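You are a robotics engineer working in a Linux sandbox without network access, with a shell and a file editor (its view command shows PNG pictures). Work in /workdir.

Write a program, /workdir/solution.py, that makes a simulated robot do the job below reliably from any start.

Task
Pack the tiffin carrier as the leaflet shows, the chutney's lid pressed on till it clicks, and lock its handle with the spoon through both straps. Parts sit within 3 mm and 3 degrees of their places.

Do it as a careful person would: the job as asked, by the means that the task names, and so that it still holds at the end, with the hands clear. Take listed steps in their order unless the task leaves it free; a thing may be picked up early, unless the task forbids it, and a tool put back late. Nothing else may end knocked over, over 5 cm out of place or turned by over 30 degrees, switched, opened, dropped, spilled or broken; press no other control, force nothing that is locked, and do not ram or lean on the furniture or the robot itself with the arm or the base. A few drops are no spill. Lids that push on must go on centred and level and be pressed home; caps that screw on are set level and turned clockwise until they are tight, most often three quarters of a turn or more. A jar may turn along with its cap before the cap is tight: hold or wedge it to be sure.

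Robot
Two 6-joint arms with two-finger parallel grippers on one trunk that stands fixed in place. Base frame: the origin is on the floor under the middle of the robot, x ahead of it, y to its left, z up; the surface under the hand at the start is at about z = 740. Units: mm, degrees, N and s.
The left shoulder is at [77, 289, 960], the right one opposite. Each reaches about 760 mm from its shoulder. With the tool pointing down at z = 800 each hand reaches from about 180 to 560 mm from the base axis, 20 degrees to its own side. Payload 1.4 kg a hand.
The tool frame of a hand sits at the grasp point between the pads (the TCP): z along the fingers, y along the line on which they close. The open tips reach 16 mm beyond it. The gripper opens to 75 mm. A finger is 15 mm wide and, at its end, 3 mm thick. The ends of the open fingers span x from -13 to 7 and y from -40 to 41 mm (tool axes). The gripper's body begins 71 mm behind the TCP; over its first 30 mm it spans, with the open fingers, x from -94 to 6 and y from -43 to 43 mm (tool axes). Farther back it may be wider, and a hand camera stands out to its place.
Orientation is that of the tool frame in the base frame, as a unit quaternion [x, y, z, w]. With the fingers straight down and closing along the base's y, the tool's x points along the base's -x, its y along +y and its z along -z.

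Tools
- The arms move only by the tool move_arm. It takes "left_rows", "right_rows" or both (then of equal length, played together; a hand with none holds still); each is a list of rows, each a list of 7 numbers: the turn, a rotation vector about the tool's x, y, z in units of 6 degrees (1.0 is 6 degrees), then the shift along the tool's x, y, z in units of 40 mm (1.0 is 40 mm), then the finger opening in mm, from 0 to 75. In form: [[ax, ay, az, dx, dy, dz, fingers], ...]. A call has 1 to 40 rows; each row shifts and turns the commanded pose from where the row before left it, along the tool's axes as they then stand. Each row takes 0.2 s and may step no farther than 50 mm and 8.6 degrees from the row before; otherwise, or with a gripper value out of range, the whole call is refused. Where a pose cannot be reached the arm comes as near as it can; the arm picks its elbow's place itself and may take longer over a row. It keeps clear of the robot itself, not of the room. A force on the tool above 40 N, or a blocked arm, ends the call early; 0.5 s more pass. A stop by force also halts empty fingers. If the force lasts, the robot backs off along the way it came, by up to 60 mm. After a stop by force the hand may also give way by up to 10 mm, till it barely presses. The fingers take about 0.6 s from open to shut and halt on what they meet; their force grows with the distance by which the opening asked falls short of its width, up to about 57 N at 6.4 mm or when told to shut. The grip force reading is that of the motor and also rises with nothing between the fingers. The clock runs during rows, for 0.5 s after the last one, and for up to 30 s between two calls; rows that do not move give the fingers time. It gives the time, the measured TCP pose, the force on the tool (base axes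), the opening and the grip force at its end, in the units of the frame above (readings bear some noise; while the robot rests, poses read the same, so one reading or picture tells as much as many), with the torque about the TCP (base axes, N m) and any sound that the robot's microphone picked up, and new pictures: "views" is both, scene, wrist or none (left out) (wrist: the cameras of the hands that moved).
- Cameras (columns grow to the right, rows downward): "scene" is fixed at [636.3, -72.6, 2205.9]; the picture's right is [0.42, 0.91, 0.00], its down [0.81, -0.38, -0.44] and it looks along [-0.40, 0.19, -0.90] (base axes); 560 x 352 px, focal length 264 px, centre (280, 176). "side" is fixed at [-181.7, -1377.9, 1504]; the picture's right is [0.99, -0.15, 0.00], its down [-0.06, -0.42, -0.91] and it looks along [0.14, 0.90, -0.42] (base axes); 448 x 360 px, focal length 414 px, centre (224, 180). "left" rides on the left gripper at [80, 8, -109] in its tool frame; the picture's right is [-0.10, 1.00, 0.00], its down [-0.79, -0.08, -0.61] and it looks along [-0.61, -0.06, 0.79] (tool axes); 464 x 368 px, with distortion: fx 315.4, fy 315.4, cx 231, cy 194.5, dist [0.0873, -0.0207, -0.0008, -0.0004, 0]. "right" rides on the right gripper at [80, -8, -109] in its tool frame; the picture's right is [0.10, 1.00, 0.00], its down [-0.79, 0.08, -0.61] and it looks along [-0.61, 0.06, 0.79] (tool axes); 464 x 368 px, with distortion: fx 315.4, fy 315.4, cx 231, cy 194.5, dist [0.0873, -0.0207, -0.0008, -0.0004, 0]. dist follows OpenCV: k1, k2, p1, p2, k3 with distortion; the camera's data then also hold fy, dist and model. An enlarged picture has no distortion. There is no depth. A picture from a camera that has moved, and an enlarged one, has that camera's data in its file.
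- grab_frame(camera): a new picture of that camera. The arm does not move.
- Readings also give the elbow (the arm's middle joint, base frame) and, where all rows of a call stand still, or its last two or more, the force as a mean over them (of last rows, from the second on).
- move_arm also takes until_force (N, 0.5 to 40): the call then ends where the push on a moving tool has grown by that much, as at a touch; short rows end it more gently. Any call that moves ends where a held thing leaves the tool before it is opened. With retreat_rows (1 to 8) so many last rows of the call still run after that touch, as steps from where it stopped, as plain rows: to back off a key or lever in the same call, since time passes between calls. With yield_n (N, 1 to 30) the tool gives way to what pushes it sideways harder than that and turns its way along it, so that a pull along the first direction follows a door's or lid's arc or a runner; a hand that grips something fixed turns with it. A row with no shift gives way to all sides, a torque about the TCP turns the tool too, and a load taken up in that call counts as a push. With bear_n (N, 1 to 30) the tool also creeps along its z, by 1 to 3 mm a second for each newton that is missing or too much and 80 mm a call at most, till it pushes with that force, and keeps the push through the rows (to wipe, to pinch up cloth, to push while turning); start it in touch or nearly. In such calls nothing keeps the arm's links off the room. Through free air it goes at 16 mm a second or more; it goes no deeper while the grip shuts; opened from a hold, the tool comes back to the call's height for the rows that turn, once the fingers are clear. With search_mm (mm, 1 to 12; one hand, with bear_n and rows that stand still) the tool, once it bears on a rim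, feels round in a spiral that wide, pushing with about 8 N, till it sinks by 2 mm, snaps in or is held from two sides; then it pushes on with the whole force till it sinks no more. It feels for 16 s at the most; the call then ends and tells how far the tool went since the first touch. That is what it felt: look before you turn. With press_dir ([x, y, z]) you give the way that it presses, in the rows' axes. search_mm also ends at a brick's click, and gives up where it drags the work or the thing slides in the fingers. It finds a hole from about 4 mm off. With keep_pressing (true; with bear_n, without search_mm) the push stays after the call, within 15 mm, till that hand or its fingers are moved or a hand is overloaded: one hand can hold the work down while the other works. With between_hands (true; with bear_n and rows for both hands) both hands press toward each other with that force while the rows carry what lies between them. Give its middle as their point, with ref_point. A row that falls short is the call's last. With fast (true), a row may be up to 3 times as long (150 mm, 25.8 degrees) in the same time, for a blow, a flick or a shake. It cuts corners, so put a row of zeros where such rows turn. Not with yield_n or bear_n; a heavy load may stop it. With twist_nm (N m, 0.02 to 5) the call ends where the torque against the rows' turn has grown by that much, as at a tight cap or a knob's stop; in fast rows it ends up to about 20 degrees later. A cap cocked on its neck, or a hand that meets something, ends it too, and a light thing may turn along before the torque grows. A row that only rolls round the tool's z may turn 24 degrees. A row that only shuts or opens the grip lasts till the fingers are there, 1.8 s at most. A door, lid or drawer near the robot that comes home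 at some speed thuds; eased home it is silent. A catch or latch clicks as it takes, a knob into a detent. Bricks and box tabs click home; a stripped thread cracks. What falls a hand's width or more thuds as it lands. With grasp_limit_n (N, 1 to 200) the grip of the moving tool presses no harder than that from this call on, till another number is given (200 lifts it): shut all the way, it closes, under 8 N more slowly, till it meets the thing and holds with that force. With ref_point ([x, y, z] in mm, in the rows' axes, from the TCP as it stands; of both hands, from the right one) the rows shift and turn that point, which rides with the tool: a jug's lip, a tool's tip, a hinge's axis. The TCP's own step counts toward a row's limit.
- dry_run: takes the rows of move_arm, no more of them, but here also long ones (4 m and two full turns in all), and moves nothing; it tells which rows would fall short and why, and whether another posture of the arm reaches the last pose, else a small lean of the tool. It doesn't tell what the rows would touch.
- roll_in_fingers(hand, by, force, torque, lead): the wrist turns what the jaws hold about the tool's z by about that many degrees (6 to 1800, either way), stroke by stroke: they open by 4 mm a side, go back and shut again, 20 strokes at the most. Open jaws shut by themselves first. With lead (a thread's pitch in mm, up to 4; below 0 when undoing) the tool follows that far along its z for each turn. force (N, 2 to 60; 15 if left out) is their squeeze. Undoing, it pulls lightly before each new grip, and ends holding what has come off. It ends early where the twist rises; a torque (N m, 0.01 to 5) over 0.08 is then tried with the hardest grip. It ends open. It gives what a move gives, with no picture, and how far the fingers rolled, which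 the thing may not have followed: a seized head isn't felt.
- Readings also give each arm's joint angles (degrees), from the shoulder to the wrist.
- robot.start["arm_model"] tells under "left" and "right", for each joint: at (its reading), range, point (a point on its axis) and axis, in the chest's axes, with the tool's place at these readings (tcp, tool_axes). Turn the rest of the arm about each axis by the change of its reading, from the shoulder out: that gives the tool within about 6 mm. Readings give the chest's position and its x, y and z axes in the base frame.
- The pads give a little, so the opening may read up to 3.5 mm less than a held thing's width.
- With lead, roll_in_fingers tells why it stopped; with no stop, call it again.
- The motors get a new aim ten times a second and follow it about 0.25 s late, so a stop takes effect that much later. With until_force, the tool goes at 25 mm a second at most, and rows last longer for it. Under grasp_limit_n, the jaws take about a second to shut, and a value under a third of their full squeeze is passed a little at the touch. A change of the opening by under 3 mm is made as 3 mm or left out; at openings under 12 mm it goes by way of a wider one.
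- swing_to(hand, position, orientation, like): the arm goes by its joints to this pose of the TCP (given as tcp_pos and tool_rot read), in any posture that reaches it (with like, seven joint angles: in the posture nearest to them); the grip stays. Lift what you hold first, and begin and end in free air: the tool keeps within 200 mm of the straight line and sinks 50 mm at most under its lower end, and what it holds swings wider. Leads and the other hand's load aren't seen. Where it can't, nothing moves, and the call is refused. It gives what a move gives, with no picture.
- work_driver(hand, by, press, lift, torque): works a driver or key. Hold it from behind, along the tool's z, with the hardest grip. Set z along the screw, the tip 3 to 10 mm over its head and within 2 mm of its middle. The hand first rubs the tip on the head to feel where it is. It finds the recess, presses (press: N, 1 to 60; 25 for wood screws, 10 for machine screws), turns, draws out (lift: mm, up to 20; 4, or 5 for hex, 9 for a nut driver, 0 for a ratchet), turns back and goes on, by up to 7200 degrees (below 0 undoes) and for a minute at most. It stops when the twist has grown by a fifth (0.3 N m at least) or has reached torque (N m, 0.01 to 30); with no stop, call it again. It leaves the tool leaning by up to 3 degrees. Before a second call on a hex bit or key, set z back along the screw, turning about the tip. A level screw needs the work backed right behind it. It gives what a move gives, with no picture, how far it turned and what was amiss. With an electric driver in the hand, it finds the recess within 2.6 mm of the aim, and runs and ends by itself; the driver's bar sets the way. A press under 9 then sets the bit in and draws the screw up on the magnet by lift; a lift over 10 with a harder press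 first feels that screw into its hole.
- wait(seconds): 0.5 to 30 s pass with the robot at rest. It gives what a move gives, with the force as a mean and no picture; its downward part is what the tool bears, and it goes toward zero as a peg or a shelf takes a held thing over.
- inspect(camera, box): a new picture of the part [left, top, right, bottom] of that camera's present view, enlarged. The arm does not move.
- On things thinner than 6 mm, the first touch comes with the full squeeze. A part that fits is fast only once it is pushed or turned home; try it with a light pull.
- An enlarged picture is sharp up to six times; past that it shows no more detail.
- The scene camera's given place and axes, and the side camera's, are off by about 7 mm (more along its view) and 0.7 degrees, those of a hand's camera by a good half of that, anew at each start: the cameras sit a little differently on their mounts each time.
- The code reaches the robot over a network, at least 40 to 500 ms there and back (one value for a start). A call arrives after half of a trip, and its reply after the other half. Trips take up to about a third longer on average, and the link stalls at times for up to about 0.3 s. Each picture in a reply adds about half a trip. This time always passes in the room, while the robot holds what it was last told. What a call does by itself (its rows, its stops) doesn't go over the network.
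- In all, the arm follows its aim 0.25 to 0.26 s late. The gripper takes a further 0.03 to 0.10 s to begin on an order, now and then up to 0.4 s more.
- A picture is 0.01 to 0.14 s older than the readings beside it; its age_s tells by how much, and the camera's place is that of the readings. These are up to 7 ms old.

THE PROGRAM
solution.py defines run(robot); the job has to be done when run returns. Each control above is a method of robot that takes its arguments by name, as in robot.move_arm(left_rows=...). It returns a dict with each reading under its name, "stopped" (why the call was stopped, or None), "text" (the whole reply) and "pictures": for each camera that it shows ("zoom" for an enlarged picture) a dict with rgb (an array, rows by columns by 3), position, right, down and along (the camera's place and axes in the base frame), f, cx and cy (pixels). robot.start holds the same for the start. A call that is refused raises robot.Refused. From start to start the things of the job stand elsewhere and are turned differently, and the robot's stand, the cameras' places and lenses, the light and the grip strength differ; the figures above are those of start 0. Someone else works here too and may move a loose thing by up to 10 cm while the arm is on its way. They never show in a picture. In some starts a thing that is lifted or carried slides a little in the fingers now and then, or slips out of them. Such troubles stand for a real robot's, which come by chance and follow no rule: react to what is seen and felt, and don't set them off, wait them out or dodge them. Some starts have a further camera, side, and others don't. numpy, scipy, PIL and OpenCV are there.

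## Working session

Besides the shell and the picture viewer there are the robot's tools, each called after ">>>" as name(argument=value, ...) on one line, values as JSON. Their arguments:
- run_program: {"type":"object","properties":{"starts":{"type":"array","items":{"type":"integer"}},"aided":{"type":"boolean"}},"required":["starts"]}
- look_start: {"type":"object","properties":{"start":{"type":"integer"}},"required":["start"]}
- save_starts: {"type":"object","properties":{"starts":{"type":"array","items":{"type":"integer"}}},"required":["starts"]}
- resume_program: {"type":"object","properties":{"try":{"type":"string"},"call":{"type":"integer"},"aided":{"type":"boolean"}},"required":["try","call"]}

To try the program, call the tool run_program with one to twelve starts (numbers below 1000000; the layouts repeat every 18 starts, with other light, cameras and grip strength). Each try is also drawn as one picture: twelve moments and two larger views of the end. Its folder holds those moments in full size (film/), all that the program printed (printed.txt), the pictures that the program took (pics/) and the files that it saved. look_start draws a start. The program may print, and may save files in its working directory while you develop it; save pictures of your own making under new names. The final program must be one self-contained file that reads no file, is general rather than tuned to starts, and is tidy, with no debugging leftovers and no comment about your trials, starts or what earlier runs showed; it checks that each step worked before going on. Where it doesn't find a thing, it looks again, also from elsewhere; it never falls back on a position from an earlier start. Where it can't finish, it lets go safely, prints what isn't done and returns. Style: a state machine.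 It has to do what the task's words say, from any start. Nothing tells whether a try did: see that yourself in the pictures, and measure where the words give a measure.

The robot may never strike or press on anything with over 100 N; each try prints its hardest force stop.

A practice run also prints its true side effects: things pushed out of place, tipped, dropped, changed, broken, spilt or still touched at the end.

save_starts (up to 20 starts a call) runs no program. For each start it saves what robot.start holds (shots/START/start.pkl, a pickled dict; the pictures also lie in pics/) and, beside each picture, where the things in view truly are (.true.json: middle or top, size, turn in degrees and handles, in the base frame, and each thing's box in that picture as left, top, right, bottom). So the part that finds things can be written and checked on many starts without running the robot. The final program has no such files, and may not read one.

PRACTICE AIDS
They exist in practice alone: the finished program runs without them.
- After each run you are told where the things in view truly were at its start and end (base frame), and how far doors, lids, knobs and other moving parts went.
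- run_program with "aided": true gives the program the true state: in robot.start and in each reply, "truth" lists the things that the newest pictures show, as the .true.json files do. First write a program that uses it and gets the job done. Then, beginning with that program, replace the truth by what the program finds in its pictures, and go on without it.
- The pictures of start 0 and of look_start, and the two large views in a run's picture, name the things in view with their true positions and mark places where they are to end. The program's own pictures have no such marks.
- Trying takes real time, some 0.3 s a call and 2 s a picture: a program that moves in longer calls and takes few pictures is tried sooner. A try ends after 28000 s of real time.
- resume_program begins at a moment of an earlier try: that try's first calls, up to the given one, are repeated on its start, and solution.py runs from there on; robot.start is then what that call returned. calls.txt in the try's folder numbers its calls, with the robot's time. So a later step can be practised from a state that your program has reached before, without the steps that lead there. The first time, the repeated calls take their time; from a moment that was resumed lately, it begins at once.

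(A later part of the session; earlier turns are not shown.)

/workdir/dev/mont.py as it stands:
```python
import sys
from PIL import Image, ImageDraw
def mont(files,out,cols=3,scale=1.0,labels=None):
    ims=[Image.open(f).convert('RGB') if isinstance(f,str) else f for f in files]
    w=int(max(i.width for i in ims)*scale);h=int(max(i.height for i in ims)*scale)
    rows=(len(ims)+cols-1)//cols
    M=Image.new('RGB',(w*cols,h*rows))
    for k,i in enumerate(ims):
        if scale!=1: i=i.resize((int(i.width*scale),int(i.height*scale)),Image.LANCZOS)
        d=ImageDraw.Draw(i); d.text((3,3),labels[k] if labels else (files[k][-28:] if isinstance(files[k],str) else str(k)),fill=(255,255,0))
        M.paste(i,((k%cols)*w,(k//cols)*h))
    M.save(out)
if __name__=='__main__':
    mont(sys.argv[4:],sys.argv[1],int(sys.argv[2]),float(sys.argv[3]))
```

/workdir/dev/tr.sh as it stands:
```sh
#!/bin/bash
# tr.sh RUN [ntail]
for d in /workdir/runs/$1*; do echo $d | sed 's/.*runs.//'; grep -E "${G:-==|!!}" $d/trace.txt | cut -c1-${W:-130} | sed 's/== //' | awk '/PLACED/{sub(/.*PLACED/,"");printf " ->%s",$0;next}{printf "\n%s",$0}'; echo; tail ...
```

```bash
cd /workdir && ls runs | tail -8; cat dev/cfg.json; cat dev/acc.py
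```

```text
035_start0
036_start0
037_start0
038_start0
039_start1
039_start2
039_start5
039_start6
{"resume":["039_start2",197],"setbacks":3,"upto":9}
"""acc.py RUN: error budget of each placing of contents"""
from dv import *
np.set_printoptions(precision=1,sign='+',floatmode='fixed')
rows=[]
for d in sorted(sum((glob.glob(f'/workdir/runs/{r}*') for r in sys.argv[1:]),[])):
    fs=sorted(glob.glob(d+'/state*'),key=lambda f:(int(os.path.basename(f)[5:9]),os.path.getmtime(f)));calls=pickle.load(open(d+'/calls.pkl','rb'));c0=int(os.path.basename(fs[0])[5:9])
    for i,f in enumerate(fs):
        if not f.endswith('release.pkl'): continue
        p,_=load_state(f);a=p.move.arm
        if not p.direct or a.held.shape not in CONTENTS or a.held.shape is CAP: continue
        n=int(os.path.basename(f)[5:9]);t,=p.room.loads();pl=p.place(p.number);e0=t.middle-transform(pl,t.shape.middle);w=a.width
        a.read(calls[n-c0][2]);t,=p.room.loads();e1=t.middle-transform(pl,t.shape.middle)
        nx=[g for g in fs[i+1:] if g.endswith('check.pkl')]
        if not nx: continue
        m=int(os.path.basename(nx[0])[5:9]);nx=[g for g in fs if int(os.path.basename(g)[5:9])>m]
        q,_=load_state(nx[0]);e2=(q.move.thing.pose-q.place(p.number))[:3,3]
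        h=hpr(a.pose);R=turn(EZ,h[0]);g=transform(a.grasp,t.shape.middle)
        print(d[-2:],'%2d'%p.number,t.shape.name[:5].ljust(5),a.side[0],'%4d %3d %3d'%tuple(h),'w%.1f %.1f'%(w,a.width),'g',g,'set',e0,'open',e1-e0,'res',e2[:2],'rest',(e2-e1)[:2],'hand',((e2-e1)@R)[:2],'again'*int(p.placings[p.number]>1))
        rows.append(np.r_[e0[:2],(e1-e0)[:2],e2[:2],(e2-e1)[:2],((e2-e1)@R)[:2]])
print(np.mean(rows,0),np.std(rows,0))
```

>>> resume_program(try="039_start2", call=197)

```text
start 2: the program ran to its end; ended at 1146 s after 353 calls; force stops 0; side effects: none; picture: runs/040_start2/film.png
truly, at the start (base frame, mm): carrier frame middle [418.0, -36.0, 824.0], turned -81.0 degrees; tiffin tin middle [267.0, 91.0, 763.0], turned 89.0 degrees; tiffin tin middle [321.0, 259.0, 763.0], turned 89.0 degrees; tiffin tin middle [479.0, 343.0, 763.0], turned 102.0 degrees; shallow tiffin lid middle [467.0, 123.0, 748.0], turned 90.0 degrees; fried paddu dumpling middle [272.0, -202.0, 757.0], turned -85.0 degrees; fried paddu dumpling middle [334.0, -188.0, 757.0], turned 9.0 degrees; fried paddu dumpling middle [318.0, -378.0, 757.0], turned -56.0 degrees; fried paddu dumpling middle [554.0, -146.0, 753.0], turned 88.0 degrees; small idli middle [648.0, -335.0, 750.0], turned -122.0 degrees; small idli middle [340.0, -290.0, 754.0], turned -105.0 degrees; small idli middle [467.0, -180.0, 754.0], turned 172.0 degrees; boondi laddu middle [432.0, -282.0, 759.0], turned 174.0 degrees; boondi laddu middle [421.0, -410.0, 759.0], turned 68.0 degrees; chutney cup middle [299.0, -95.0, 754.0], turned 76.0 degrees; carrier handle middle [575.0, 168.0, 763.0], turned -93.0 degrees
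truly, at the end (base frame, mm): carrier frame middle [418.0, -36.0, 824.0], turned -81.0 degrees; tiffin tin middle [267.0, 91.0, 763.0], turned 89.0 degrees; tiffin tin middle [418.0, -37.0, 767.0], turned -48.0 degrees; tiffin tin middle [417.0, -36.0, 809.0], turned 26.0 degrees; shallow tiffin lid middle [467.0, 123.0, 748.0], turned 90.0 degrees; fried paddu dumpling middle [399.0, -63.0, 761.0], turned -117.0 degrees; fried paddu dumpling middle [439.0, -10.0, 761.0], turned -18.0 degrees; fried paddu dumpling middle [393.0, -17.0, 761.0], turned 22.0 degrees; fried paddu dumpling middle [444.0, -56.0, 761.0], turned 11.0 degrees; small idli middle [447.0, -31.0, 800.0], turned -133.0 degrees; small idli middle [400.0, -14.0, 800.0], turned -55.0 degrees; small idli middle [406.0, -63.0, 800.0], turned -69.0 degrees; boondi laddu middle [432.0, -282.0, 759.0], turned 174.0 degrees; boondi laddu middle [421.0, -410.0, 759.0], turned 68.0 degrees; chutney cup middle [299.0, -95.0, 754.0], turned 76.0 degrees; carrier handle middle [575.0, 168.0, 763.0], turned -93.0 degrees
```

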